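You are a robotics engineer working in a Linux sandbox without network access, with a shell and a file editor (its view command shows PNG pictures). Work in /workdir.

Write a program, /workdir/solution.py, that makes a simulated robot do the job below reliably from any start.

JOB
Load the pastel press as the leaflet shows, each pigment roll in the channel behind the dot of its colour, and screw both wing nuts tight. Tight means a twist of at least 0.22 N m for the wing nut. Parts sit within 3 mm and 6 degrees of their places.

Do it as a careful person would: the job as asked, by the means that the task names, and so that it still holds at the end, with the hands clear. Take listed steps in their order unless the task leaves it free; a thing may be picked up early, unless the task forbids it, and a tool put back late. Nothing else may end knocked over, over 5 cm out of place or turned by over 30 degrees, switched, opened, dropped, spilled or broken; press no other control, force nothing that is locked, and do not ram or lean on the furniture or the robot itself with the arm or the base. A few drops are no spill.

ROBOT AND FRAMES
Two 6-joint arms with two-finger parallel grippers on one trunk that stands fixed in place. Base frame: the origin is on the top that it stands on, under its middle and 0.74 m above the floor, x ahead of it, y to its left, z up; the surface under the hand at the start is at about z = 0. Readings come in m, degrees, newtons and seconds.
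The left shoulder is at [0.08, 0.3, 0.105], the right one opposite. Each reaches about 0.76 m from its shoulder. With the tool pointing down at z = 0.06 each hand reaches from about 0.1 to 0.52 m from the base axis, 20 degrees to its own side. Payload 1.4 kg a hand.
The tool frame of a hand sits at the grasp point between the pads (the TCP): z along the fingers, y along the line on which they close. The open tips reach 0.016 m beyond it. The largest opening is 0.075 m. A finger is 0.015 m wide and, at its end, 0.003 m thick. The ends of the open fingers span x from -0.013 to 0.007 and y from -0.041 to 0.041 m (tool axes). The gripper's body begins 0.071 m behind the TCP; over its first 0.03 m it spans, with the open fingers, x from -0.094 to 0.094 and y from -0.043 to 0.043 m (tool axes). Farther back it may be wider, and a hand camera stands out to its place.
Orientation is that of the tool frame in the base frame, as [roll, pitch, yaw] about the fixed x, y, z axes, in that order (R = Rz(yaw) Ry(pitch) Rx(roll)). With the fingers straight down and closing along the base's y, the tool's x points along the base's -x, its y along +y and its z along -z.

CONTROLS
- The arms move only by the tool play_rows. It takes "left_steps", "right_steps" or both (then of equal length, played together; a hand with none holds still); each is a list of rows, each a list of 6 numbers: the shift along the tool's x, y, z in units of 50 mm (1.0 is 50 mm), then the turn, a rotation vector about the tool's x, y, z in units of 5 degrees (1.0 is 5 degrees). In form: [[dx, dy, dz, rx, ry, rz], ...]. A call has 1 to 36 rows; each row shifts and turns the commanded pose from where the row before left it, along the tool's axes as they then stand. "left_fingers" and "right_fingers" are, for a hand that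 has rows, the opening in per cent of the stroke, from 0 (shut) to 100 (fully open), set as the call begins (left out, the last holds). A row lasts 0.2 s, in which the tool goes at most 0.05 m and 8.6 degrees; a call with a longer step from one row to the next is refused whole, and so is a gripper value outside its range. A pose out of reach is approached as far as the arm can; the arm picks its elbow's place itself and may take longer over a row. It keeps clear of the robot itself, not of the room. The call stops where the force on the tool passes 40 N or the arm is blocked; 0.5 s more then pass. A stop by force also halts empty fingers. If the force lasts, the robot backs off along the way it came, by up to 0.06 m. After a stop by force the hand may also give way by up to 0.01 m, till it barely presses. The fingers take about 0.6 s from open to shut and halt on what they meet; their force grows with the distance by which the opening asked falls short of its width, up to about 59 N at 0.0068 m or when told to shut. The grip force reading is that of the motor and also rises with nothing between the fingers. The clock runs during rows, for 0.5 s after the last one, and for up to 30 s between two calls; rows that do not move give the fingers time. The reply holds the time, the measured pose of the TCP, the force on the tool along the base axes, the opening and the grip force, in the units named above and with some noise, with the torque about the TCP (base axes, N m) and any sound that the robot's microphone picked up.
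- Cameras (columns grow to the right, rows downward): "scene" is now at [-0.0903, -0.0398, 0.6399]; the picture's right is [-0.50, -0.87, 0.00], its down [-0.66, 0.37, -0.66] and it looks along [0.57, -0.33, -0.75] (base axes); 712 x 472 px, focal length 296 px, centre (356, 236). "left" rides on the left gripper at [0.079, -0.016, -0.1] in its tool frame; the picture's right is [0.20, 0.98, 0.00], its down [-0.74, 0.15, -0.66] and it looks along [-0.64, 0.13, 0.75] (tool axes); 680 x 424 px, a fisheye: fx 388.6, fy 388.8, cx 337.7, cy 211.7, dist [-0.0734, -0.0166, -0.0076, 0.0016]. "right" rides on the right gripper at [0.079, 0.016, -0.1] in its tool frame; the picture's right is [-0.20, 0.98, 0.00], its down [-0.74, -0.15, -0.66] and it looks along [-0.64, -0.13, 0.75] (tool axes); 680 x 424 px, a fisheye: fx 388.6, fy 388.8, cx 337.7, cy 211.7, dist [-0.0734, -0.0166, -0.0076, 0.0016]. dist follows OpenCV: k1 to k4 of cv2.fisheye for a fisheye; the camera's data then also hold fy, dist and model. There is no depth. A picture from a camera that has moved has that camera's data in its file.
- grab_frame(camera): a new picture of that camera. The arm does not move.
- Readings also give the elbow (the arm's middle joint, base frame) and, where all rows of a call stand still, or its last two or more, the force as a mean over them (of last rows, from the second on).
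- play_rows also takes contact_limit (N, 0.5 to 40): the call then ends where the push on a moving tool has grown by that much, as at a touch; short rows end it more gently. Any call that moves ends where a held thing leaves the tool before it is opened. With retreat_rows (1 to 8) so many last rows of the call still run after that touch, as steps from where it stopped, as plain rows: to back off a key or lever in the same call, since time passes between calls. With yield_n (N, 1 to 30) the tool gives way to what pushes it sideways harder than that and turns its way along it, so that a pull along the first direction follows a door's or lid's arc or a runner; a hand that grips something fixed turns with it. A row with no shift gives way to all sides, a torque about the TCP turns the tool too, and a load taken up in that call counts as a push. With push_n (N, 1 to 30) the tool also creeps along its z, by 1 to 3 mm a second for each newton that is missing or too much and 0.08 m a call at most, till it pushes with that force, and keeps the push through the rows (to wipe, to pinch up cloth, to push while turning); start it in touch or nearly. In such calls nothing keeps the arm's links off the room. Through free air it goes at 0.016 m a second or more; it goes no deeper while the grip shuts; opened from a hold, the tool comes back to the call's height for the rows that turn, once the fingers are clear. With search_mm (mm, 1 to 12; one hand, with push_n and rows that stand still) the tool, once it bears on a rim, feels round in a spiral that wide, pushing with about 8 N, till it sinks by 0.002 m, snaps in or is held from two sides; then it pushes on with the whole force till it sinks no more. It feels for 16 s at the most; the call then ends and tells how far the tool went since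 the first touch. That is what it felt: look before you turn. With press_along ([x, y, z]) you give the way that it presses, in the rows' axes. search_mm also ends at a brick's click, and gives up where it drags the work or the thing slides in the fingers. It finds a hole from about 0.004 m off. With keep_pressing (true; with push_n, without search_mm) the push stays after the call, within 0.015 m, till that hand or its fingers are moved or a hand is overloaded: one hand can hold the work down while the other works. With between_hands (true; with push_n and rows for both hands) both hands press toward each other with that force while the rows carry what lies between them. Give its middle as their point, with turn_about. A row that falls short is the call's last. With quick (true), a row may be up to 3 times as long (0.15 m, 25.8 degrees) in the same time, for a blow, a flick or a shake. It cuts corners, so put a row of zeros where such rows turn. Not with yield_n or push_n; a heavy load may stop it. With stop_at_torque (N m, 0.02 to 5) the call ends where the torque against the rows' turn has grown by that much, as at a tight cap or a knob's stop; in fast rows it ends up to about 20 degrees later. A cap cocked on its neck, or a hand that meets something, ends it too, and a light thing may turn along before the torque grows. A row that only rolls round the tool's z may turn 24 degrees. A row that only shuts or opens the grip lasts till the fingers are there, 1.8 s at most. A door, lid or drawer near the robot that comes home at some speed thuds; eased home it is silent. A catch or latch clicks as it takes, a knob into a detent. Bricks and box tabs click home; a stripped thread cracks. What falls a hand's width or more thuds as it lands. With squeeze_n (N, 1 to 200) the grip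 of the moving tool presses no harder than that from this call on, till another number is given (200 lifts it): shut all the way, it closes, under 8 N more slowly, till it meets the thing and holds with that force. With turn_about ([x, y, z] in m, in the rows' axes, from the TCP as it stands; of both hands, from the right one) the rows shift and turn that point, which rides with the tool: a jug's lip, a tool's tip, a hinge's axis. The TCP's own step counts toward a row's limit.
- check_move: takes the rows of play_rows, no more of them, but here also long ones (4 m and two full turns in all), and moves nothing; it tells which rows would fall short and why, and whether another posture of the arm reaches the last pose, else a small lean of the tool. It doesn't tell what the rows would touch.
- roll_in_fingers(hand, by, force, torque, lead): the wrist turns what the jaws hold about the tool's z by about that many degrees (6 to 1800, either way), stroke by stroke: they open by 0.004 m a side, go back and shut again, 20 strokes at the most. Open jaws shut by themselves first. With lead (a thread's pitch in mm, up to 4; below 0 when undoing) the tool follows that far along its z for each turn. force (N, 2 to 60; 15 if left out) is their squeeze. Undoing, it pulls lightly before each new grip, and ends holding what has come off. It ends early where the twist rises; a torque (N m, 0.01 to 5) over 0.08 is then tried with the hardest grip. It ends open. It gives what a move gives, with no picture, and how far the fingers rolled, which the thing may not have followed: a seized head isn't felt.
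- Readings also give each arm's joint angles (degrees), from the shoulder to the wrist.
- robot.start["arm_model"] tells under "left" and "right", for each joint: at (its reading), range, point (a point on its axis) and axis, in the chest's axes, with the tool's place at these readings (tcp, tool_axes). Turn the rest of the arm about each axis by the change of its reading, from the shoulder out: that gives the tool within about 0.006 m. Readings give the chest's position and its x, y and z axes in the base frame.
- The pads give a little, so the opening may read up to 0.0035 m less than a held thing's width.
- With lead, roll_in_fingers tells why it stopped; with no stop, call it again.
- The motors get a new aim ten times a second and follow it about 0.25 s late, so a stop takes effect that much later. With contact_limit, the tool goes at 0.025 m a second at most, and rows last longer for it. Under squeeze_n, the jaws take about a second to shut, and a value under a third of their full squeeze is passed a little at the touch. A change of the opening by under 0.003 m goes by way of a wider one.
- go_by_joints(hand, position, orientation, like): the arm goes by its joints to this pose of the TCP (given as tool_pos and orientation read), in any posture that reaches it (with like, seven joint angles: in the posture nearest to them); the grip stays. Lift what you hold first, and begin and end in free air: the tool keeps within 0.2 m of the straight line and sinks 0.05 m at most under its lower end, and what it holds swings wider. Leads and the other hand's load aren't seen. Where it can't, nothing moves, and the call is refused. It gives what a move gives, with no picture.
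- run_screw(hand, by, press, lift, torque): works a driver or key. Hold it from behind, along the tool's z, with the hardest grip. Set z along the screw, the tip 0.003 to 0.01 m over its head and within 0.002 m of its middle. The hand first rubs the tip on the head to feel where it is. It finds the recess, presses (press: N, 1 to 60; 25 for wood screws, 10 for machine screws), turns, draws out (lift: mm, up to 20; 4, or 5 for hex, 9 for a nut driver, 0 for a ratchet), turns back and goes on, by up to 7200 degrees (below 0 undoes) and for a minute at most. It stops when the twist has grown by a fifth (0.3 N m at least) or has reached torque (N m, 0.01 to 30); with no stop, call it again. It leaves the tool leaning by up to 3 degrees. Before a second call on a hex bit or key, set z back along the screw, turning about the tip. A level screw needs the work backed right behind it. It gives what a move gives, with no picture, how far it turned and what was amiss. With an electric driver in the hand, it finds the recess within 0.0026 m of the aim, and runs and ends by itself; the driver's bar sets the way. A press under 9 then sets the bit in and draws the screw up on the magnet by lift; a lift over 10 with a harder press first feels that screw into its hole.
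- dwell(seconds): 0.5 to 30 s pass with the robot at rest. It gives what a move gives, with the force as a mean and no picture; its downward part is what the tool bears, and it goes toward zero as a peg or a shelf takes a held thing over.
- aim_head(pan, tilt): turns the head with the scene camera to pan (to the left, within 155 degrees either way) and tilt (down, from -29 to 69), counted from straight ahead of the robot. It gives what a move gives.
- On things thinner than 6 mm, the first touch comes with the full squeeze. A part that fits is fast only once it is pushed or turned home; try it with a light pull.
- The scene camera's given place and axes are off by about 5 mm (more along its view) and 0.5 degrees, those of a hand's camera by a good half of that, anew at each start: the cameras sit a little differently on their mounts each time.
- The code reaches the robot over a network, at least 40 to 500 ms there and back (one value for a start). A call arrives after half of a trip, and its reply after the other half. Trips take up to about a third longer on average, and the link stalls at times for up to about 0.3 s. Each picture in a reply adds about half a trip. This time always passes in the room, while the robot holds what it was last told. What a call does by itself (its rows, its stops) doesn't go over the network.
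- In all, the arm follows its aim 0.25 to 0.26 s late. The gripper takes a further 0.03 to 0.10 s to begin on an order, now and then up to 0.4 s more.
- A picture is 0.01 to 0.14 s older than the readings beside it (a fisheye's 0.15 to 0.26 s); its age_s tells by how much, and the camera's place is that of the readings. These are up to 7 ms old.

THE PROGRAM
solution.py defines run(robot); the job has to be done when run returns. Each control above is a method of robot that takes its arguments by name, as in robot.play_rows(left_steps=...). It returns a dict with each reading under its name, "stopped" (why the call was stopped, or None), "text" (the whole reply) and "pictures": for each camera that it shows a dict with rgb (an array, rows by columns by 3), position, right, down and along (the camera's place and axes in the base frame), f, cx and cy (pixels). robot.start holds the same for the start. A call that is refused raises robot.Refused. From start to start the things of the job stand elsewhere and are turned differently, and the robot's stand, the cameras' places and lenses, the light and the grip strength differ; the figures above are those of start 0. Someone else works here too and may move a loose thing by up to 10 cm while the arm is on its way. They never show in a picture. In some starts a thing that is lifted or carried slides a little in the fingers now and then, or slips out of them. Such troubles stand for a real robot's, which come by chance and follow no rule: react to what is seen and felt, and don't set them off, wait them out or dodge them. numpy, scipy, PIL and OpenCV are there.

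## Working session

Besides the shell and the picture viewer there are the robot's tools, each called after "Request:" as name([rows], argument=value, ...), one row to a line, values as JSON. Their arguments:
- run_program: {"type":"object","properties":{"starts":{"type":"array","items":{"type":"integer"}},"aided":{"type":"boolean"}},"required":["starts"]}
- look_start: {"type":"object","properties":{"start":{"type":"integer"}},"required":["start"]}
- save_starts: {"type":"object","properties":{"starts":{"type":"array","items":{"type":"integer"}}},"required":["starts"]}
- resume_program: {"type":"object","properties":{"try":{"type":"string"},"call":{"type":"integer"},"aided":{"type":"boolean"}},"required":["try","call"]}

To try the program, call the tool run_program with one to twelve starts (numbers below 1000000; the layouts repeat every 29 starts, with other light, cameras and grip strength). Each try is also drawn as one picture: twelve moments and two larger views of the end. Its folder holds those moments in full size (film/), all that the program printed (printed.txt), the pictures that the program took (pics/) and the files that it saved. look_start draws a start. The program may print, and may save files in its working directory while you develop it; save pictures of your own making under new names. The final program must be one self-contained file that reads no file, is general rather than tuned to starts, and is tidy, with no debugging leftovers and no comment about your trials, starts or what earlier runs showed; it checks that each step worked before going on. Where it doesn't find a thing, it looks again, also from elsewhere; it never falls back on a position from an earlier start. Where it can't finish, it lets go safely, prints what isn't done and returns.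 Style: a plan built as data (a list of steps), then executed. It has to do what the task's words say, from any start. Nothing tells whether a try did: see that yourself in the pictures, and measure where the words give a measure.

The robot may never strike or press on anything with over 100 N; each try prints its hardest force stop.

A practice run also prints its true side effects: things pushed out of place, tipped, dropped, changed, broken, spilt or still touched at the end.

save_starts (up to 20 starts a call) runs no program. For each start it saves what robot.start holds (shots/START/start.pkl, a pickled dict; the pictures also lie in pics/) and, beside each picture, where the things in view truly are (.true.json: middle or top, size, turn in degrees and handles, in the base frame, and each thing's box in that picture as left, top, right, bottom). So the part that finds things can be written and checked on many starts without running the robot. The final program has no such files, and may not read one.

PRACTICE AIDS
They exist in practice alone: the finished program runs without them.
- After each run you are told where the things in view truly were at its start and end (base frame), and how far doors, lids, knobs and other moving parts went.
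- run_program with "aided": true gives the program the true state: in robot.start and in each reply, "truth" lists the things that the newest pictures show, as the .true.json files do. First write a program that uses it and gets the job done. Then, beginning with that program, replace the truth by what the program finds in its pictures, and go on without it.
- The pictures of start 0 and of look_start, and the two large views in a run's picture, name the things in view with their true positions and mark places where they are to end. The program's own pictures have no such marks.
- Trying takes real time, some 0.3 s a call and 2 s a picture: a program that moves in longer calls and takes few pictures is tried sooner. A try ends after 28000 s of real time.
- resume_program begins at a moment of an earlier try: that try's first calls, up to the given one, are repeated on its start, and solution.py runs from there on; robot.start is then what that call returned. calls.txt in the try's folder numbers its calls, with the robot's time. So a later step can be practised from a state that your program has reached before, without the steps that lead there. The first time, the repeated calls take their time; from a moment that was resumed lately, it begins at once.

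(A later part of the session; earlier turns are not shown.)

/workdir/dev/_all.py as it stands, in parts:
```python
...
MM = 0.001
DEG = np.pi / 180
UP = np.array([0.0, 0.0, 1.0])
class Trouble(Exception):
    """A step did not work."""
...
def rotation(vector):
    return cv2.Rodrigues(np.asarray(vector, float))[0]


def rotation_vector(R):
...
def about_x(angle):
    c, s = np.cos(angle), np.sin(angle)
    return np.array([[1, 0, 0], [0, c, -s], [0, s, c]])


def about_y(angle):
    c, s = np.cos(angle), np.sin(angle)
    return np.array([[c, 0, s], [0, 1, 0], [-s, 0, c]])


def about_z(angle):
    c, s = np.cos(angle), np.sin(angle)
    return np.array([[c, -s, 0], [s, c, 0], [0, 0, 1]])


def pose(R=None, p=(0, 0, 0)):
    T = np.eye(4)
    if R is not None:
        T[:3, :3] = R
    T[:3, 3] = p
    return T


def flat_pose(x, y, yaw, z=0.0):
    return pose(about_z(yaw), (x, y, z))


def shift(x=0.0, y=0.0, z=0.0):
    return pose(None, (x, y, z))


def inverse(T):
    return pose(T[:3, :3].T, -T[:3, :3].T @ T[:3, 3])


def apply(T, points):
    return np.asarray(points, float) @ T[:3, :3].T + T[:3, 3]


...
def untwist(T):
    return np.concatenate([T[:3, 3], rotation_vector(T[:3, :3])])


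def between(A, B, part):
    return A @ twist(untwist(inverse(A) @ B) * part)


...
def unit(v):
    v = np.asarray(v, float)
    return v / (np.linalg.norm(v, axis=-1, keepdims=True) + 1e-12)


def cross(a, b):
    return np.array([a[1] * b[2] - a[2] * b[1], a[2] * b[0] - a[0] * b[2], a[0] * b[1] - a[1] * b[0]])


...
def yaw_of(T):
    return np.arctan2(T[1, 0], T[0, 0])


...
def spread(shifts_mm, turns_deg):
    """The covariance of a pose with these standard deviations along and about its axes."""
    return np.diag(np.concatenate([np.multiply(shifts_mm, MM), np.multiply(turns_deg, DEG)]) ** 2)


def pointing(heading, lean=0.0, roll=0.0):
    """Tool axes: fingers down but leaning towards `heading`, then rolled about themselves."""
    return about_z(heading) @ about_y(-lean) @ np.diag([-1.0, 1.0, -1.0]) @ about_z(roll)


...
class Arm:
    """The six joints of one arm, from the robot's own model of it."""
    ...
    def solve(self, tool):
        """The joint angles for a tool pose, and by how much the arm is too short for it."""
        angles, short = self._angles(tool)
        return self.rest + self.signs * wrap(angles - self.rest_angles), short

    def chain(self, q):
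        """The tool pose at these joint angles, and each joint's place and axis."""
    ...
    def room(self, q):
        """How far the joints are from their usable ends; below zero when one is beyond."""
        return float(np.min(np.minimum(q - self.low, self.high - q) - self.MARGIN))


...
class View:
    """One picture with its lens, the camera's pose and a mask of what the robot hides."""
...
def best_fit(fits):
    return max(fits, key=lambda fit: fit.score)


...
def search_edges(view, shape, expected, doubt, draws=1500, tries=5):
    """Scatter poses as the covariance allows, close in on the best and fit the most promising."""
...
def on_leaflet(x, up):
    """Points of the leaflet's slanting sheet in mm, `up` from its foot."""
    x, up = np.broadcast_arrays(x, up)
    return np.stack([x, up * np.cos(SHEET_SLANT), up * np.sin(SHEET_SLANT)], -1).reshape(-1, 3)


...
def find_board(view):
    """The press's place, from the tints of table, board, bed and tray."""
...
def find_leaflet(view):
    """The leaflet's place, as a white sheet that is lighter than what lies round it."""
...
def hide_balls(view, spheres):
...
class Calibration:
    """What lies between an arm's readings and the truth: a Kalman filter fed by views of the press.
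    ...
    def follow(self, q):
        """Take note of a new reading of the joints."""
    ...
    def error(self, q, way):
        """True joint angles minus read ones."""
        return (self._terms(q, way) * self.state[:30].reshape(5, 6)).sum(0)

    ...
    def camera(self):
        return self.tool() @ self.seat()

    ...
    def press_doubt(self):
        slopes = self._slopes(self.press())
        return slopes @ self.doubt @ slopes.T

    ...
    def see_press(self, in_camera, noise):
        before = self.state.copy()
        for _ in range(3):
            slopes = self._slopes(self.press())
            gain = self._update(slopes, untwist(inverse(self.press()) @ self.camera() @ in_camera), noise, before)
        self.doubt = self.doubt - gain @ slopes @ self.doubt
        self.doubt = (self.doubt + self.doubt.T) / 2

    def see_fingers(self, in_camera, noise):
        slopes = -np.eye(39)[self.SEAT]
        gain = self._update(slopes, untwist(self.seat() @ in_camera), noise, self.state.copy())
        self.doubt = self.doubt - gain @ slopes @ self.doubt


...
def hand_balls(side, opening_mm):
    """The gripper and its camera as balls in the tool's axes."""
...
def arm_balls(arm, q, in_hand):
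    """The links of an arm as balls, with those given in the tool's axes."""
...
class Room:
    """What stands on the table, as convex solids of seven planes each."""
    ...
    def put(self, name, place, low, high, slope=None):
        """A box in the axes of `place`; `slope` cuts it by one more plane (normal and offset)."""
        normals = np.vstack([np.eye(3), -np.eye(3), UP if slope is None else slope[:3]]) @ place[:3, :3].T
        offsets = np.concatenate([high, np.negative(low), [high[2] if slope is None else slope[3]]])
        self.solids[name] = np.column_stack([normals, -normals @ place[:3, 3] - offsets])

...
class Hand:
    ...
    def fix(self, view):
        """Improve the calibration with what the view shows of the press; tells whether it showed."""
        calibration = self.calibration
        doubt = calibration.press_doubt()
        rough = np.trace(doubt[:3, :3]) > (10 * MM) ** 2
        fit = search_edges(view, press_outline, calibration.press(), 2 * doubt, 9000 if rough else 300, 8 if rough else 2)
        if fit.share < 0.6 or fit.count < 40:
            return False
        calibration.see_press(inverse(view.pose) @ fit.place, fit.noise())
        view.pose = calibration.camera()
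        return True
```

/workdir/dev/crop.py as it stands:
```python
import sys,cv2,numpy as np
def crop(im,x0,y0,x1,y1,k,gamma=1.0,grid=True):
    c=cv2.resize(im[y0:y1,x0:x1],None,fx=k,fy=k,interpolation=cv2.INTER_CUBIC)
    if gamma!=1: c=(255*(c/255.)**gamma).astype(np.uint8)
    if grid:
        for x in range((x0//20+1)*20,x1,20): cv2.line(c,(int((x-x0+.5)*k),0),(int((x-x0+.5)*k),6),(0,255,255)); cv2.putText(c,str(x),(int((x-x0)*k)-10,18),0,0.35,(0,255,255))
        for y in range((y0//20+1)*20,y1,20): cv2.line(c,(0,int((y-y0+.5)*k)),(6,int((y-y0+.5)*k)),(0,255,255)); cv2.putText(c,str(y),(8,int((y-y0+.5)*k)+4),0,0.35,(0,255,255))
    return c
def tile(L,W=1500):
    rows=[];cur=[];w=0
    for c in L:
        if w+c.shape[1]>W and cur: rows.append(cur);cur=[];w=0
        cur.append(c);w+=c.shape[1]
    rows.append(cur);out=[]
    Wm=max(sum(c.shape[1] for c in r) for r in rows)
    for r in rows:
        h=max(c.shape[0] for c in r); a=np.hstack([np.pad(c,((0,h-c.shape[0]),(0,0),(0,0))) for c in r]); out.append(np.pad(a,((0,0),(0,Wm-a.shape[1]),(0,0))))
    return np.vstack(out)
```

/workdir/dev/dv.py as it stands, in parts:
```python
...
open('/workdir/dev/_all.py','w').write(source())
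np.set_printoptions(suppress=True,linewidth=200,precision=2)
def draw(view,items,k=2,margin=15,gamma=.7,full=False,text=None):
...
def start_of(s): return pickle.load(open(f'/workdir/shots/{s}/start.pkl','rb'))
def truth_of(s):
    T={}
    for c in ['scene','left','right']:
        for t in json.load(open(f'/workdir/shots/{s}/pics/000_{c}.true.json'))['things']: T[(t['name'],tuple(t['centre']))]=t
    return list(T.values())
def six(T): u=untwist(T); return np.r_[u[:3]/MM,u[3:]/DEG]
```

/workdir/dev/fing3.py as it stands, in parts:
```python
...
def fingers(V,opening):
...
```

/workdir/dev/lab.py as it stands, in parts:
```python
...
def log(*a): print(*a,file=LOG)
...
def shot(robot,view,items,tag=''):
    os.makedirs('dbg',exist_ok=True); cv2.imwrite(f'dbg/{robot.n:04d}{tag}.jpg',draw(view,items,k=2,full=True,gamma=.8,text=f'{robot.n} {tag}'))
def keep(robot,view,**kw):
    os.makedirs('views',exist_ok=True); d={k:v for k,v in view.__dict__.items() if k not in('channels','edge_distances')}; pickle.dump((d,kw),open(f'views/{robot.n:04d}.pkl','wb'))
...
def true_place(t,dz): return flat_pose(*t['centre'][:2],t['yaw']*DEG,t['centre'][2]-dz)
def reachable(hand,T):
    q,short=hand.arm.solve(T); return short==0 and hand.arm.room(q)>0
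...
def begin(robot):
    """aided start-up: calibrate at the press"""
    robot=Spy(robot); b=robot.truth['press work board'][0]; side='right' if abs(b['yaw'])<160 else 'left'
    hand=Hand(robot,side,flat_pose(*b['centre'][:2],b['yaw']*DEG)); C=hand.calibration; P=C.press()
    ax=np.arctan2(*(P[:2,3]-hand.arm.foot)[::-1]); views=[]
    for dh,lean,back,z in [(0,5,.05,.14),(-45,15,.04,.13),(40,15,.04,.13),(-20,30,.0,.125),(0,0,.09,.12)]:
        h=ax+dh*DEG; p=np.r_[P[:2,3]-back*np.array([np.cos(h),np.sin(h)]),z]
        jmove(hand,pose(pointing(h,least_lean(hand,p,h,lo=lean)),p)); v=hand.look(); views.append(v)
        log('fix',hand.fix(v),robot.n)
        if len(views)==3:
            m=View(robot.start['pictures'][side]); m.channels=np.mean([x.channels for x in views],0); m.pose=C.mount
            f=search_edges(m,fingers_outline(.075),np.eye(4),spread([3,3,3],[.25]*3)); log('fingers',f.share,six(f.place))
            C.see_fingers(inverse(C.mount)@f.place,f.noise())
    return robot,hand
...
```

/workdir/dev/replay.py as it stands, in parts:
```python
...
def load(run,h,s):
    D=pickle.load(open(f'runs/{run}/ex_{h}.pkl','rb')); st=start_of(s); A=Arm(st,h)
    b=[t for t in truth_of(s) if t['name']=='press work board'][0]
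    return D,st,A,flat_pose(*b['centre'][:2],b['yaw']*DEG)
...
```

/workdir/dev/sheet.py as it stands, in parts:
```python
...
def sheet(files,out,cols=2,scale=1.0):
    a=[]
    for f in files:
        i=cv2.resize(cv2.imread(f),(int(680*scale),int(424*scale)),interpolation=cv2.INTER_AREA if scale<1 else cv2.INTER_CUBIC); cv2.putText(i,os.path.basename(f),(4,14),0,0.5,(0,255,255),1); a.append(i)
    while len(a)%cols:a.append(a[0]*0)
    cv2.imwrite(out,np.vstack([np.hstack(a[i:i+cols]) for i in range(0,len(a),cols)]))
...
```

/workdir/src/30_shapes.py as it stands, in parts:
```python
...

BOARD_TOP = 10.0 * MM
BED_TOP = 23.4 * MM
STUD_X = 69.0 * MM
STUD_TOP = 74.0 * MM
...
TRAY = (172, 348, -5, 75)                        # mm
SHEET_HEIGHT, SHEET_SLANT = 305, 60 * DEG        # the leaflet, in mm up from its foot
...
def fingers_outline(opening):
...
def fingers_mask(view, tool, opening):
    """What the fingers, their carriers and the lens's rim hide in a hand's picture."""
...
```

View /workdir/v/a.png

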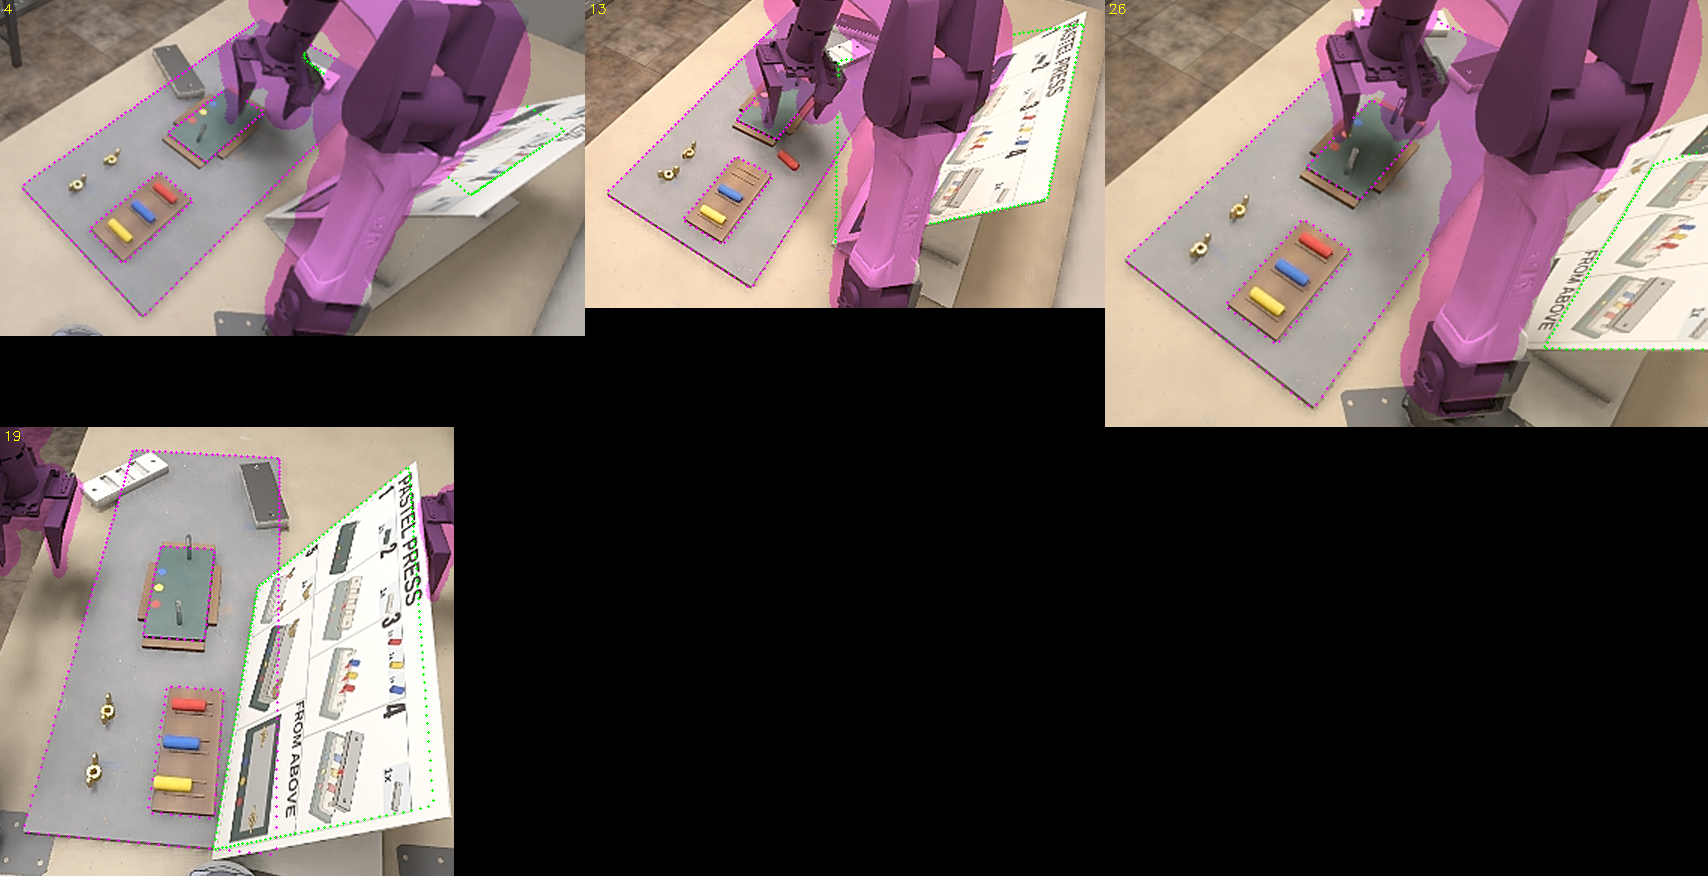

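```bash
cd /workdir; cat > src/50_hand.py <<'EOF'
# ---------------------------------------------------------------------------------------- hand

def read_tool(reply, side):
    roll, pitch, yaw = np.array(reply[side + "_orientation"]) * DEG
    return pose(about_z(yaw) @ about_y(pitch) @ about_x(roll), reply[side + "_tool_pos"])


class Hand:
    """One arm with its gripper and camera, moved to true poses despite friction and misreadings."""

    FRICTION = np.array([0.27, 0.78, 0.55, 0.55, 0.5, 0.38]) * DEG   # a moving joint trails by this
    SCATTER = np.array([0.07, 0.09, 0.13, 0.11, 0.11, 0.11]) * DEG   # and stops this far off
    STIFFNESS = np.array([80.0, 80, 80, 10, 10, 10])                # N m a radian
    LEAST_ELBOW = 30 * DEG

    def __init__(self, robot, side, room, press):
        self.robot, self.side, self.room, self.reply = robot, side, room, robot.start
        self.arm = Arm(robot.start, side)
        self.aim = read_tool(robot.start, side)
        mount = inverse(self.aim) @ View(robot.start["pictures"][side]).read_pose
        self.calibration = Calibration(self.arm, mount, press, self.arm.solve(self.aim)[0])
        self.held = np.zeros((0, 4))
        self.load, self.load_point, self.doubt = 0.0, np.zeros(3), np.zeros((7, 7))
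        self.doubt[:6, :6] = spread([2] * 3, [0.4] * 3)

    def tool(self):
        return self.calibration.tool()

    def joints(self):
        return self.calibration.q + self.calibration.error(self.calibration.q, self.calibration.way)

    def opening(self):
        return self.reply[self.side + "_opening"]

    def force(self):
        return np.array(self.reply[self.side + "_force"])

    def torque(self):
        return np.array(self.reply[self.side + "_ft_torque"])

    def bearing(self, point):
        """The direction from the arm's foot to a point."""
        return np.arctan2(point[1] - self.arm.foot[1], point[0] - self.arm.foot[0])

    def look(self):
        view = View(self.robot.grab_frame(camera=self.side)["pictures"][self.side])
        view.pose = self.calibration.camera()
        view.hidden = fingers_mask(view, self.tool(), self.opening())
        return view

    # What the arm can reach, and by which way.

    def body(self, q, opening=None):
        opening = self.opening() if opening is None else opening
        return arm_balls(self.arm, q, np.vstack([hand_balls(self.side, round(opening / MM)), self.held]))

    def reach(self, target):
        """The true joint angles for a pose, or None if the arm cannot take it."""
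        q, short = self.arm.solve(target)
        read = q - self.calibration.error(q, np.zeros(6))
        return q if short == 0 and self.arm.room(read) > 0 and min(q[2], read[2]) > self.LEAST_ELBOW else None

    def gap(self, target, opening=None, ignore=()):
        """The room round the arm at a pose; far below zero if it is out of reach."""
        q = self.reach(target)
        return -1.0 if q is None else self.room.gap(self.body(q, opening), ignore)

    def lifted(self, q, height):
        """The same joint angles with the shoulder raised till the tool is at that height."""
        q = q.copy()
        while self.arm.tool(q)[2, 3] < height and q[1] > -45 * DEG:
            q[1] -= 1.5 * DEG
        return q

    @staticmethod
    def joint_line(start, end):
        rows = max(np.linalg.norm((end - start)[:3]) / (3.5 * DEG), np.linalg.norm((end - start)[3:]) / (6 * DEG), 1e-3)
        return [end + (start - end) * left / rows for left in [*np.arange(rows - 1, 0.5, -1), min(0.35, rows / 3), 0]]

    def spare(self, path, margin, opening=None):
        """The least room along a path beyond the margin, which shrinks to what its two ends have."""
        bodies = [self.body(q, opening) for q in path]
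        gaps = np.array([self.room.gaps(body) for body in bodies])
        needed = np.full(gaps.shape, margin)
        for end in (0, -1):
            away = np.linalg.norm((bodies - bodies[end])[..., :3], axis=2)
            needed = np.minimum(needed, gaps[end] + 0.15 * away - 1.5 * MM)
        return (gaps - needed).min()

    def route(self, goal, margin, opening=None):
        start = self.joints()
        level, options = max(self.arm.tool(q)[2, 3] for q in (start, goal)), []
        for height in (0, *(level + lift for lift in (0, 0.025, 0.05, 0.09, 0.14, 0.2))):
            corners = [start, self.lifted(start, height), self.lifted(goal, height), goal]
            path = [start] + [q for a, b in zip(corners, corners[1:]) if np.any(a != b) for q in self.joint_line(a, b)]
            options.append((self.spare(path, margin, opening), path))
            if options[-1][0] >= 0:
                break
        spare, path = max(options, key=lambda option: option[0])
        if spare < -0.6 * margin:
            raise Trouble("there is no clear way for the arm")
        return path

    # Moving.

    def _take(self, reply):
        self.reply = reply
        self.calibration.follow(self.arm.solve(read_tool(reply, self.side))[0])
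        if reply["stopped"]:
            self.aim = read_tool(reply, self.side)
            self.doubt[:6, :6] += spread([8] * 3, [1.5] * 3)
            raise Trouble(f"the arm stopped ({reply['stopped']})")

    def _play(self, commands, opening=None, **options):
        """Send commanded joint angles, one set a row."""
        if opening is not None:
            options[self.side + "_fingers"] = float(np.clip(100 * opening / OPEN, 0, 100))
        rows = []
        for q in commands:
            start, end = self.aim, self.arm.tool(q)
            way = untwist(inverse(start) @ end)
            parts = int(max(np.linalg.norm(way[:3]) / (45 * MM), np.linalg.norm(way[3:]) / (8 * DEG))) + 1
            for part in range(1, parts + 1):
                aim = between(start, end, part / parts)
                step, self.aim = untwist(inverse(self.aim) @ aim), aim
                rows.append([float(x) for x in np.concatenate([step[:3] / (50 * MM), step[3:] / (5 * DEG)])])
        for first in range(0, len(rows), 36):
            self._take(self.robot.play_rows(**{self.side + "_steps": rows[first:first + 36]}, **options))

    def _command(self, q, way):
        """The joint readings that go with true angles, and the command that bears the load there."""
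        goal = q - self.calibration.error(q - self.calibration.error(q, way), way)
        return goal, goal - self.load * self.sag(goal)

    def run(self, path, free=True, **options):
        """Go through true joint angles, leading each joint by its friction, then ease off."""
        before = self.calibration.q
        last, way, push, commands = self.joints(), self.calibration.way, np.zeros(6), []
        for q in path:
            way = np.clip(way + (q - last) / (0.15 * DEG), -1, 1)
            push = np.clip(push + (q - last) / (0.03 * DEG), -1, 1)
            goal, rest = self._command(q, way)
            commands.append(rest + push * self.FRICTION)
            last = q
        self._play(commands + [commands[-1]] * 2 + [rest + 0.2 * push * self.FRICTION], **options)
        if free:
            self._learn(goal, np.abs(push) > 0.9, np.linalg.norm(self.calibration.q - before))

    def sag(self, q):
        """How far the joints give under each kilogram of load."""
        tool, places, axes = self.arm.chain(q)
        return (np.cross(apply(tool, self.load_point) - places, -9.81 * UP) * axes).sum(1) / self.STIFFNESS

    def _learn(self, goal, moved, distance):
        """Correct the tracked command and the load by where the joints that moved came to rest."""
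        tool, places, axes = self.arm.chain(goal)
        self.doubt[:6, :6] += spread([0.05 + 0.5 * distance] * 3, [0.01 + 0.05 * distance] * 3)
        slopes = np.vstack([np.cross(axes, tool[:3, 3] - places).T, axes.T])
        slopes = np.column_stack([np.linalg.inv(slopes), self.sag(goal)])[moved]
        noise = np.diag((1.3 * self.SCATTER[moved]) ** 2)
        gain = self.doubt @ slopes.T @ np.linalg.inv(slopes @ self.doubt @ slopes.T + noise)
        change = gain @ (self.calibration.q - goal)[moved]
        self.doubt -= gain @ slopes @ self.doubt
        self.aim = pose(rotation(change[3:6]) @ self.aim[:3, :3], self.aim[:3, 3] + change[:3])
        self.load += change[6]

    def go(self, target, opening=None, margin=20 * MM):
        """Travel to a pose through free air."""
        goal = self.reach(target)
        if goal is None:
            raise Trouble("a pose is out of reach")
        self.run(self.route(goal, margin, opening), opening=opening)

    def straight(self, start, target, step, turn=5 * DEG):
        """True joint angles along a straight line of the tool, slowing towards its end."""
        way = untwist(inverse(start) @ target)
        rows = max(np.linalg.norm(way[:3]) / step, np.linalg.norm(way[3:]) / turn, 1e-3)
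        left = [*np.arange(rows - 1, 0.5, -1), min(0.35, rows / 3), 0]
        return [self.arm.solve(between(start, target, 1 - x / rows))[0] for x in left]

    def move(self, target, step=12 * MM, turn=5 * DEG, **options):
        self.run(self.straight(self.tool(), target, step, turn), **options)

    def miss(self, target, point=(0, 0, 0), weights=1.0):
        """How far a point in the tool's axes is from where it belongs, and how far the tool is turned."""
        tool = self.tool()
        return weights * np.concatenate([apply(target, point) - apply(tool, point),
                                         rotation_vector(target[:3, :3] @ tool[:3, :3].T)])

    def arrive(self, target, tolerance=0.6 * MM, point=(0, 0, 0)):
        """Shiver the joints out of their friction, then nudge as few of them as will do."""
        goal, rest = self._command(self.arm.solve(target)[0], np.zeros(6))
        swings = [(-1) ** k * (self.FRICTION + 0.4 * DEG * (1 - k / 5)) * (1, 1, -1, 1, 1, 1) for k in range(10)]
        self._play([rest + swing for swing in swings for _ in range(2)] + [rest])
        self._learn(goal, np.ones(6, bool), 0.0)
        weights = np.array([1, 1, 0.5, 0.03, 0.03, 0.03])
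        for _ in range(3):
            miss = self.miss(target, point, weights)
            if np.linalg.norm(miss) < tolerance:
                return
            tool, places, axes = self.arm.chain(self.joints())
            slopes = weights[:, None] * np.vstack([np.cross(axes, apply(tool, point) - places).T, axes.T])
            options = []
            for subset in range(1, 64):
                chosen = slopes * [subset >> j & 1 for j in range(6)]
                nudge = np.linalg.lstsq(chosen, miss, rcond=None)[0]
                options.append((np.sum((chosen @ nudge - miss) ** 2) + np.sum((chosen * self.SCATTER) ** 2), subset, nudge))
            self.run([self.joints() + min(options)[2]])

    def grip(self, opening, rows=1, squeeze=200):
        self._play([self.arm.solve(self.aim)[0]] * rows, opening, squeeze_n=squeeze)

    def carry(self, spheres, mass, centre):
        """Take note of what the fingers hold, given in the tool's axes."""
        self.held, self.load, self.load_point = spheres, mass, centre
        self.doubt[6], self.doubt[:, 6] = 0, 0
        self.doubt[6, 6] = (0.3 * mass) ** 2

    def unload(self):
        self.carry(np.zeros((0, 4)), 0.0, np.zeros(3))


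EOF
python3 - <<'EOF'
p='/workdir/src/30_shapes.py'
s=open(p).read()
s=s.replace("BOARD_TOP = 10.0 * MM\n","OPEN = 75.0 * MM\nBOARD_TOP = 10.0 * MM\n")
open(p,'w').write(s)
EOF
cat > src/60_job.py <<'EOF'
# ----------------------------------------------------------------------------------- the bench

def leaning(hand, point, heading, least=0, opening=OPEN, margin=25 * MM):
    """The most upright pose of the tool at a point that the arm can take, if there is any."""
    for lean in np.arange(least, 70, 3) * DEG:
        target = pose(pointing(heading, lean), point)
        if hand.gap(target, opening) > margin:
            return target


class Job:
    """The robot, its working hand, and what is known of the things on the table."""

    def __init__(self, robot):
        self.robot, self.room, self.hand = robot, Room(), None
        self.board_seen = self.leaflet = None

    def press(self):
        return self.hand.calibration.press()

    def head_view(self, pan, tilt):
        reply = self.robot.aim_head(pan=float(pan / DEG), tilt=float(tilt / DEG))
        view = View(self.robot.grab_frame(camera="scene")["pictures"]["scene"])
        for side in ("left", "right"):
            arm = Arm(self.robot.start, side)
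            hide_balls(view, arm_balls(arm, arm.solve(read_tool(reply, side))[0], hand_balls(side, 75)))
        return view

    def furnish(self):
        """Enter the board, the press, the tray and the leaflet in the room."""
        press = self.press()
        boxes = {"board": ((-380, -150, 0), (380, 150, 10)), "cleats": ((-111, -67.5, 0), (111, 55.5, 18)),
                 "bed": ((-95, -52, 0), (95, 40, BED_TOP / MM)), "tray": ((TRAY[0], TRAY[2], 0), (TRAY[1], TRAY[3], 21))}
        for name, (low, high) in boxes.items():
            self.room.put(name, press, np.multiply(low, MM), np.multiply(high, MM))
        for end in (-1, 1):
            self.room.put(("stud", end), press @ shift(end * STUD_X), (-4 * MM, -4 * MM, 0), (4 * MM, 4 * MM, STUD_TOP))
        if self.leaflet is not None:
            front = (0, -np.sin(SHEET_SLANT), np.cos(SHEET_SLANT), 10 * MM)
            self.room.put("leaflet", press @ self.leaflet, (-0.22, -0.01, -0.01), (0.22, 0.2, 0.275), front)

    def fix(self, view):
        """Improve the calibration with what the view shows of the press; tells whether it showed."""
        calibration = self.hand.calibration
        doubt = calibration.press_doubt()
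        draws, tries = (9000, 8) if np.trace(doubt[:3, :3]) > (10 * MM) ** 2 else (300, 2)
        fit = search_edges(view, press_outline, self.press(), 2 * doubt, draws, tries)
        if fit.share < 0.6 or fit.count < 40:
            return False
        calibration.see_press(inverse(view.pose) @ fit.place, fit.noise())
        view.pose = calibration.camera()
        self.furnish()
        return True


def find_press(job):
    for pan in (-15, 10, -45, 40):
        fit = find_board(job.head_view(pan * DEG, 50 * DEG))
        if fit.share > 0.55 and fit.count > 120:
            job.board_seen = fit.place
            side = "left" if fit.place[1, 3] > 0 else "right"
            job.hand = Hand(job.robot, side, job.room, flat_pose(*fit.place[:2, 3], yaw_of(fit.place)))
            return job.furnish()
    raise Trouble("the work board does not show")


def place_leaflet(job):
    """Raise the arm above the leaflet's height and swing it aside till the head camera sees the sheet."""
    hand, fits = job.hand, []
    outward = 1 if hand.side == "left" else -1
    high = hand.lifted(hand.joints(), 0.34)
    hand.run(hand.joint_line(hand.joints(), high))
    for swing, pan in ((-35, -35), (0, -15), (-35, -60), (0, 30)):
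        high[0] = swing * outward * DEG
        hand.run(hand.joint_line(hand.joints(), high))
        view = job.head_view(pan * DEG, 52 * DEG)
        fits.append(find_leaflet(view))
        DEV(job, view, "leaflet", [(leaflet_outline, fits[-1].place)], fit=fits[-1])
        if fits[-1].share > 0.85 and fits[-1].count > 130:
            break
    if best_fit(fits).share < 0.5:
        raise Trouble("the leaflet does not show")
    job.leaflet = inverse(job.board_seen) @ best_fit(fits).place
    job.furnish()


def calibrate(job):
    """Look at the press from several sides, and at the hand's own fingers."""
    hand, views, fixed = job.hand, [], 0
    calibration = hand.calibration
    stations = [(0, 5, 0.05, 0.14), (-45, 15, 0.04, 0.13), (40, 15, 0.04, 0.13), (-20, 30, 0.02, 0.125), (0, 0, 0.09, 0.12),
                (20, 25, 0.05, 0.15), (-30, 5, 0.07, 0.13), (0, 20, 0.07, 0.16), (15, 5, 0.07, 0.13)]
    for turn, lean, back, height in stations:
        centre = job.press()[:3, 3]
        heading = hand.bearing(centre) + turn * DEG
        target = leaning(hand, centre + about_z(heading) @ (-back, 0, height), heading, lean)
        if target is None or fixed >= 5:
            continue
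        hand.go(target, OPEN, 25 * MM if fixed else 45 * MM)
        views.append(hand.look())
        fixed += job.fix(views[-1])
        DEV(job, views[-1], "cal", [(press_outline, job.press())], fixed=fixed)
        if len(views) == 3:
            blend = View(job.robot.start["pictures"][hand.side])
            blend.channels, blend.pose = np.mean([view.channels for view in views], 0), calibration.mount
            fit = search_edges(blend, fingers_outline(OPEN), np.eye(4), spread([3] * 3, [0.25] * 3))
            if fit.share > 0.5:
                calibration.see_fingers(inverse(calibration.mount) @ fit.place, fit.noise())
    if fixed < 4:
        raise Trouble("the hand's camera does not make out the press")


EOF
python3 - <<'EOF'
p='/workdir/dev/lab.py'
s=open(p).read()
a=s.index('def reachable'); 
s=s[:a]+'''def _dev(job,view,tag,items=(),**kw):
    r=job.robot; f=kw.get('fit')
    log(r.n,tag,*([f'share {f.share:.2f} n {f.count} score {f.score:.0f}'] if f else []),{k:v for k,v in kw.items() if k!='fit'} or '')
    if view is not None:
        shot(r,view,items,tag); keep(r,view,tag=tag,truth=r.truth,press=job.press() if job.hand else None,leaflet=job.leaflet,items=[p for _,p in items])
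dv.DEV=_dev
def status(hand,T,tag=''):
    log(tag,hand.robot.n,'miss',hand.miss(T,(0,0,0),np.r_[[1/MM]*3,[1/DEG]*3]),'F',hand.force(),hand.torque(),'load',round(hand.load,3),'open',hand.opening())
def truth_place(job,name,k=0,t=None):
    """true place (underside origin) in the calibrated frame"""
    T=job.robot.truth; b=T['press work board'][0]; B=flat_pose(*b['centre'][:2],b['yaw']*DEG)
    t=t or (T[name][k] if name in T else [t for t in truth_of(START%29) if t['name']==name][k])
    return job.press()@inverse(B)@true_place(t,t['size'][2]/2)
def block(v,place,h): v.blocks.append((place,np.array([-.0845,-.0305,-.0015]),np.array([.0845,.0305,h+.0015])))
def find(job,shape,T,D,tag='',draws=1500,v=None):
    v=v or job.hand.look(); f=search_edges(v,shape,T,D,draws); _dev(job,v,tag,[(shape,f.place)],fit=f,moved=six(inverse(T)@f.place).round(1)); return f.place
'''
open(p,'w').write(s)
p='/workdir/dev/dv.py'
s=open(p).read()
s=s.replace("np.set_printoptions","def DEV(*a,**k): pass\nnp.set_printoptions")
open(p,'w').write(s)
EOF
cd dev; cat > a.py <<'EOF'
from dv import *
class R: pass
for s in range(29):
    st=start_of(s); T={t['name']:t for t in truth_of(s)}; r=R(); r.start=st
    b=T.get('press work board',dict(centre=[.45,-.257],yaw=135)); B=flat_pose(*b['centre'][:2],b['yaw']*DEG); l=T['leaflet']; Lf=flat_pose(*l['centre'][:2],l['yaw']*DEG)@shift(y=-.0965)
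    job=Job(r); side='left' if B[1,3]>0 else 'right'; job.hand=h=Hand(r,side,job.room,B); job.leaflet=inverse(B)@Lf; job.furnish()
    q0=h.joints(); hi=h.lifted(q0,.34); h2=hi.copy(); h2[0]=35*DEG*(1 if side=='right' else -1)
    only=[n for n in job.room.solids if n!='leaflet']
    g=[job.room.gap(h.body(q),only) for q in [q0]+h.joint_line(q0,hi)]; g2=[job.room.gap(h.body(q),only) for q in h.joint_line(hi,h2)]
    out=[]
    for turn,lean,back,height in [(0, 5, 0.05, 0.14), (-45, 15, 0.04, 0.13), (40, 15, 0.04, 0.13), (-20, 30, 0.02, 0.125), (0, 0, 0.09, 0.12)]:
        c=B[:3,3]; hd=h.bearing(c)+turn*DEG; t=leaning(h,c+about_z(hd)@(-back,0,height),hd,lean,margin=-.1); out.append((round(np.arccos(-t[2,2])/DEG),round(h.gap(t,OPEN,only)/MM)))
    # far reach gap by azimuth
    far=[round(h.gap(pose(pointing(a*DEG,50*DEG),np.r_[h.arm.foot+.69*np.array([np.cos(a*DEG),np.sin(a*DEG)]),.04]),OPEN,only)/MM) for a in (0,-10,-20,-30)]
    print(s,(q0/DEG).round(),(hi/DEG).round()[1],round(g[0]/MM),round(min(g)/MM),round(min(g2)/MM),out,far)
EOF
python3 a.py
```

```text
0 [ 0. 26. 73. 82. 89.  0.] -19.0 4 4 20 [(8, 2), (15, 4), (15, -1), (30, 6), (0, 1)] [-1000, -1000, -1000, -1000]
1 [ 0. 26. 73. 83. 89.  1.] -19.0 18 16 41 [(5, 20), (15, 26), (15, 22), (30, 34), (0, 25)] [-1000, -1000, -1000, -1000]
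2 [ 0. 26. 74. 81. 89.  1.] -19.0 16 16 45 [(5, 24), (15, 30), (15, 26), (30, 39), (0, 29)] [-1000, -1000, -1000, -1000]
3 [ 0. 26. 74. 81. 89. -1.] -19.0 3 3 24 [(5, 4), (15, 10), (15, 6), (30, 18), (0, 9)] [-1000, -1000, -1000, -1000]
4 [ 0. 26. 74. 81. 90.  1.] -19.0 8 8 41 [(5, 23), (15, 32), (15, 23), (30, 37), (0, 26)] [-1000, -1000, -1000, -1000]
5 [ 1. 26. 74. 81. 89. -1.] -19.0 -8 -11 20 [(5, -4), (15, 4), (15, -3), (30, 14), (0, 1)] [-1000, -1000, -1000, -1000]
6 [ 0. 26. 74. 81. 89.  1.] -19.0 22 21 34 [(5, 20), (15, 24), (15, 21), (30, 30), (0, 23)] [-1000, -1000, -1000, -1000]
7 [ 1. 26. 74. 81. 90.  1.] -19.0 6 3 36 [(5, 10), (15, 18), (15, 12), (30, 29), (0, 16)] [-1000, -1000, -1000, -1000]
8 [ 0. 26. 74. 81. 89.  1.] -19.0 29 29 72 [(5, 40), (15, 49), (15, 44), (30, 62), (0, 47)] [-1000, -1000, -1000, -1000]
9 [ 0. 25. 76. 79. 89.  1.] -21.0 304 304 305 [(20, 207), (30, 232), (27, 165), (30, 201), (9, 206)] [-1000, -1000, -1000, -1000]
10 [ 0. 26. 74. 81. 89.  0.] -19.0 7 7 21 [(5, 7), (15, 11), (15, 8), (30, 17), (0, 10)] [-1000, -1000, -1000, -1000]
11 [ 1. 25. 73. 82. 89.  1.] -20.0 326 326 377 [(20, 192), (30, 217), (27, 146), (30, 186), (9, 189)] [-1000, -1000, -1000, -1000]
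12 [ 1. 26. 73. 83. 89.  1.] -19.0 22 22 49 [(5, 20), (15, 22), (15, 17), (30, 37), (0, 20)] [-1000, -1000, -1000, -1000]
13 [ 0. 26. 74. 82. 89.  1.] -19.0 19 19 48 [(8, 6), (15, 10), (15, 5), (30, 24), (0, 9)] [-1000, -1000, -1000, -1000]
14 [ 0. 26. 74. 82. 89.  1.] -19.0 1 1 16 [(8, -6), (15, -4), (15, -7), (30, 3), (0, -5)] [-1000, -1000, -1000, -1000]
15 [ 1. 26. 73. 82. 89.  1.] -19.0 -4 -5 22 [(8, -17), (15, -12), (15, -18), (30, -4), (0, -14)] [-1000, -1000, -1000, -1000]
16 [ 0. 25. 73. 82. 89.  1.] -20.0 377 377 400 [(8, 216), (15, 232), (15, 192), (30, 216), (0, 215)] [-1000, -1000, -1000, -1000]
17 [ 0. 25. 73. 84. 89. -1.] -20.0 -9 -9 19 [(5, -1), (15, 5), (15, 1), (30, 13), (0, 3)] [-1000, -1000, -1000, -1000]
18 [ 1. 26. 74. 81. 89.  1.] -19.0 39 39 71 [(8, 37), (15, 40), (15, 34), (30, 44), (0, 37)] [-1000, -1000, -1000, -1000]
19 [ 0. 25. 73. 82. 89.  0.] -18.0 255 255 256 [(8, 137), (15, 146), (15, 107), (30, 131), (0, 131)] [-1000, -1000, -1000, -1000]
20 [ 0. 26. 74. 82. 89.  1.] -19.0 7 7 24 [(5, 7), (15, 7), (15, 1), (30, 17), (0, 5)] [-1000, -1000, -1000, -1000]
21 [ 1. 26. 74. 82. 89.  1.] -19.0 13 11 13 [(5, 14), (15, 15), (15, 13), (30, 14), (0, 14)] [-1000, -1000, -1000, -1000]
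22 [-66.  -2. 107.  74.  90. -66.] -45.0 -60 -60 -35 [(5, -10), (15, -2), (15, -9), (30, 8), (0, -5)] [-1000, -1000, -1000, -1000]
23 [ 1. 26. 74. 82. 89.  1.] -19.0 38 38 68 [(5, 46), (15, 46), (15, 39), (30, 59), (0, 43)] [-1000, -1000, -1000, -1000]
24 [ 1. 25. 74. 81. 89.  1.] -20.0 381 381 423 [(20, 218), (30, 242), (27, 184), (30, 208), (9, 218)] [-1000, -1000, -1000, -1000]
25 [ 1. 25. 76. 81. 89.  1.] -21.0 322 322 323 [(8, 192), (15, 202), (15, 163), (30, 187), (0, 187)] [-1000, -1000, -1000, -1000]
26 [ 0. 25. 74. 82. 89.  1.] -20.0 0 0 1 [(5, -1), (15, 0), (15, -2), (30, 0), (0, -1)] [-1000, -1000, -1000, -1000]
27 [ 1. 26. 74. 81. 89.  1.] -19.0 29 29 58 [(8, 15), (15, 20), (15, 15), (30, 34), (0, 19)] [-1000, -1000, -1000, -1000]
28 [ 0. 25. 74. 82. 89.  1.] -20.0 306 306 307 [(8, 200), (15, 208), (15, 170), (30, 193), (0, 194)] [-1000, -1000, -1000, -1000]
```

```bash
cd /workdir/dev; cat > a.py <<'EOF'
from dv import *
class R: pass
sheet=np.vstack([on_leaflet(x,np.linspace(0,305,62)) for x in np.linspace(-210,210,43)])*MM
for s in range(29):
    st=start_of(s); T={t['name']:t for t in truth_of(s)}; r=R(); r.start=st
    b=T.get('press work board',dict(centre=[.45,-.257],yaw=135)); B=flat_pose(*b['centre'][:2],b['yaw']*DEG); l=T['leaflet']; Lf=flat_pose(*l['centre'][:2],l['yaw']*DEG)@shift(y=-.0965)
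    if B[1,3]>0: continue
    h=Hand(r,'right',Room(),B); S=apply(Lf,sheet)
    def d(q):
        tool,p,ax=h.arm.chain(q); out=[]
        kn=p[2]+.06*unit(cross(p[3]-p[2],ax[2]))
        for a,b in ((p[1],p[2]),(kn,p[3])):
            t=np.clip((S-a)@(b-a)/((b-a)@(b-a)),0,1); D=np.linalg.norm(S-a-t[:,None]*(b-a),axis=1); out+=[round(D.min()/MM),round(float(t[D.argmin()]),1)]
        return out
    line=f"{s:2d} start {d(h.joints())[:2]}"
    # far stud nut pose
    P=apply(B,(-.069,0,.085)); t=leaning(h,P,h.bearing(P),10,margin=-.5); line+=f" stud {d(h.reach(t))[:2]}"
    for n in ('lower mould','steel-backed upper mould'):
        M=flat_pose(*T[n]['centre'][:2],T[n]['yaw']*DEG); line+=' | '
        for e in (-1,1):
            P=apply(M,(e*.069,0,.035)); 
            t=next((pose(pointing(h.bearing(P),l*DEG),P) for l in range(45,85) if h.reach(pose(pointing(h.bearing(P),l*DEG),P)) is not None),None)
            line+=f" r{np.linalg.norm(P[:2]-h.arm.foot):.2f} az{h.bearing(P)/DEG:3.0f} "+(f"{d(h.reach(t))[:2]}" if t is not None else '--')
    print(line)
EOF
python3 a.py; grep -h -i "leaflet" /workdir/runs/020_start1[45]/printed.txt | head
```

```text
 0 start [74, 0.1] stud [62, 0.1] |  r0.69 az -1 [65, 0.1] r0.78 az -9 -- |  r0.59 az-13 [62, 0.2] r0.59 az-26 [52, 0.2]
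 1 start [87, 0.2] stud [81, 0.2] |  r0.69 az-14 [52, 0.3] r0.67 az -2 [69, 0.2] |  r0.65 az-21 [45, 0.3] r0.52 az-25 [68, 0.3]
 2 start [90, 0.2] stud [83, 0.2] |  r0.70 az  1 [73, 0.2] r0.74 az-10 [56, 0.3] |  r0.49 az 11 [97, 0.1] r0.63 az 10 [88, 0.2]
 3 start [68, 0.2] stud [54, 0.2] |  r0.74 az-10 [40, 0.2] r0.61 az -8 [53, 0.2] |  r0.73 az-24 [21, 0.3] r0.60 az-26 [34, 0.3]
 4 start [74, 0.5] stud [64, 0.4] |  r0.57 az-21 [31, 0.5] r0.63 az -9 [38, 0.5] |  r0.63 az 12 [79, 0.4] r0.49 az 11 [89, 0.4]
 5 start [49, 0.4] stud [39, 0.3] |  r0.67 az -1 [25, 0.3] r0.76 az-10 [3, 0.3] |  r0.53 az-26 [16, 0.4] r0.62 az-16 [9, 0.3]
 6 start [96, 0.0] stud [90, 0.1] |  r0.70 az -7 [85, 0.1] r0.75 az-17 [72, 0.2] |  r0.61 az-24 [78, 0.2] r0.47 az-24 [88, 0.0]
 7 start [67, 0.3] stud [58, 0.3] |  r0.50 az 21 [86, 0.2] r0.52 az  6 [70, 0.3] |  r0.71 az-20 [10, 0.4] r0.58 az-24 [26, 0.4]
 8 start [106, 0.3] stud [96, 0.3] |  r0.58 az  6 [103, 0.3] r0.49 az 18 [121, 0.2] |  r0.50 az-11 [98, 0.4] r0.62 az-18 [61, 0.4]
10 start [74, 0.0] stud [67, 0.1] |  r0.68 az -7 [63, 0.1] r0.73 az-18 [52, 0.2] |  r0.65 az-36 [35, 0.2] r0.59 az-25 [56, 0.2]
12 start [87, 0.2] stud [68, 0.3] |  r0.65 az-21 [39, 0.3] r0.77 az-16 -- |  r0.42 az-22 [85, 0.3] r0.29 az-16 [98, 0.0]
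13 start [86, 0.2] stud [61, 0.3] |  r0.66 az-23 [33, 0.3] r0.57 az-13 [65, 0.3] |  r0.73 az-31 [13, 0.4] r0.76 az-20 [26, 0.4]
14 start [62, 0.1] stud [46, 0.2] |  r0.73 az -4 [45, 0.2] r0.72 az-15 [33, 0.2] |  r0.58 az  2 [59, 0.1] r0.49 az 14 [69, 0.1]
15 start [53, 0.3] stud [25, 0.3] |  r0.70 az-14 [7, 0.3] r0.72 az -3 [24, 0.3] |  r0.65 az-23 [2, 0.4] r0.62 az-36 [1, 0.4]
17 start [52, 0.3] stud [43, 0.3] |  r0.59 az 13 [55, 0.2] r0.46 az 17 [67, 0.2] |  r0.77 az -8 -- r0.64 az -5 [28, 0.3]
18 start [122, 0.2] stud [99, 0.3] |  r0.80 az -6 -- r0.66 az -9 [92, 0.3] |  r0.67 az-18 [75, 0.4] r0.62 az-30 [71, 0.4]
20 start [66, 0.2] stud [50, 0.3] |  r0.71 az-10 [38, 0.3] r0.78 az-19 -- |  r0.48 az-26 [46, 0.4] r0.55 az-12 [51, 0.3]
21 start [76, 0.0] stud [75, 0.0] |  r0.64 az -2 [72, 0.1] r0.72 az-11 [62, 0.1] |  r0.53 az 17 [81, 0.0] r0.57 az  3 [76, 0.0]
22 start [63, 0.6] stud [30, 0.4] |  r0.52 az 14 [53, 0.3] r0.61 az  4 [31, 0.3] |  r0.63 az-25 [3, 0.4] r0.50 az-20 [20, 0.5]
23 start [110, 0.2] stud [102, 0.3] |  r0.62 az  0 [96, 0.3] r0.76 az -2 [78, 0.3] |  r0.43 az-20 [109, 0.2] r0.55 az-12 [92, 0.3]
26 start [60, 0.0] stud [56, 0.0] |  r0.71 az -8 [54, 0.1] r0.73 az-19 [47, 0.1] |  r0.68 az-32 [38, 0.1] r0.59 az-23 [50, 0.1]
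27 start [99, 0.2] stud [75, 0.3] |  r0.69 az-19 [50, 0.4] r0.58 az-26 [63, 0.4] |  r0.54 az 10 [103, 0.2] r0.63 az -0 [85, 0.3]
```

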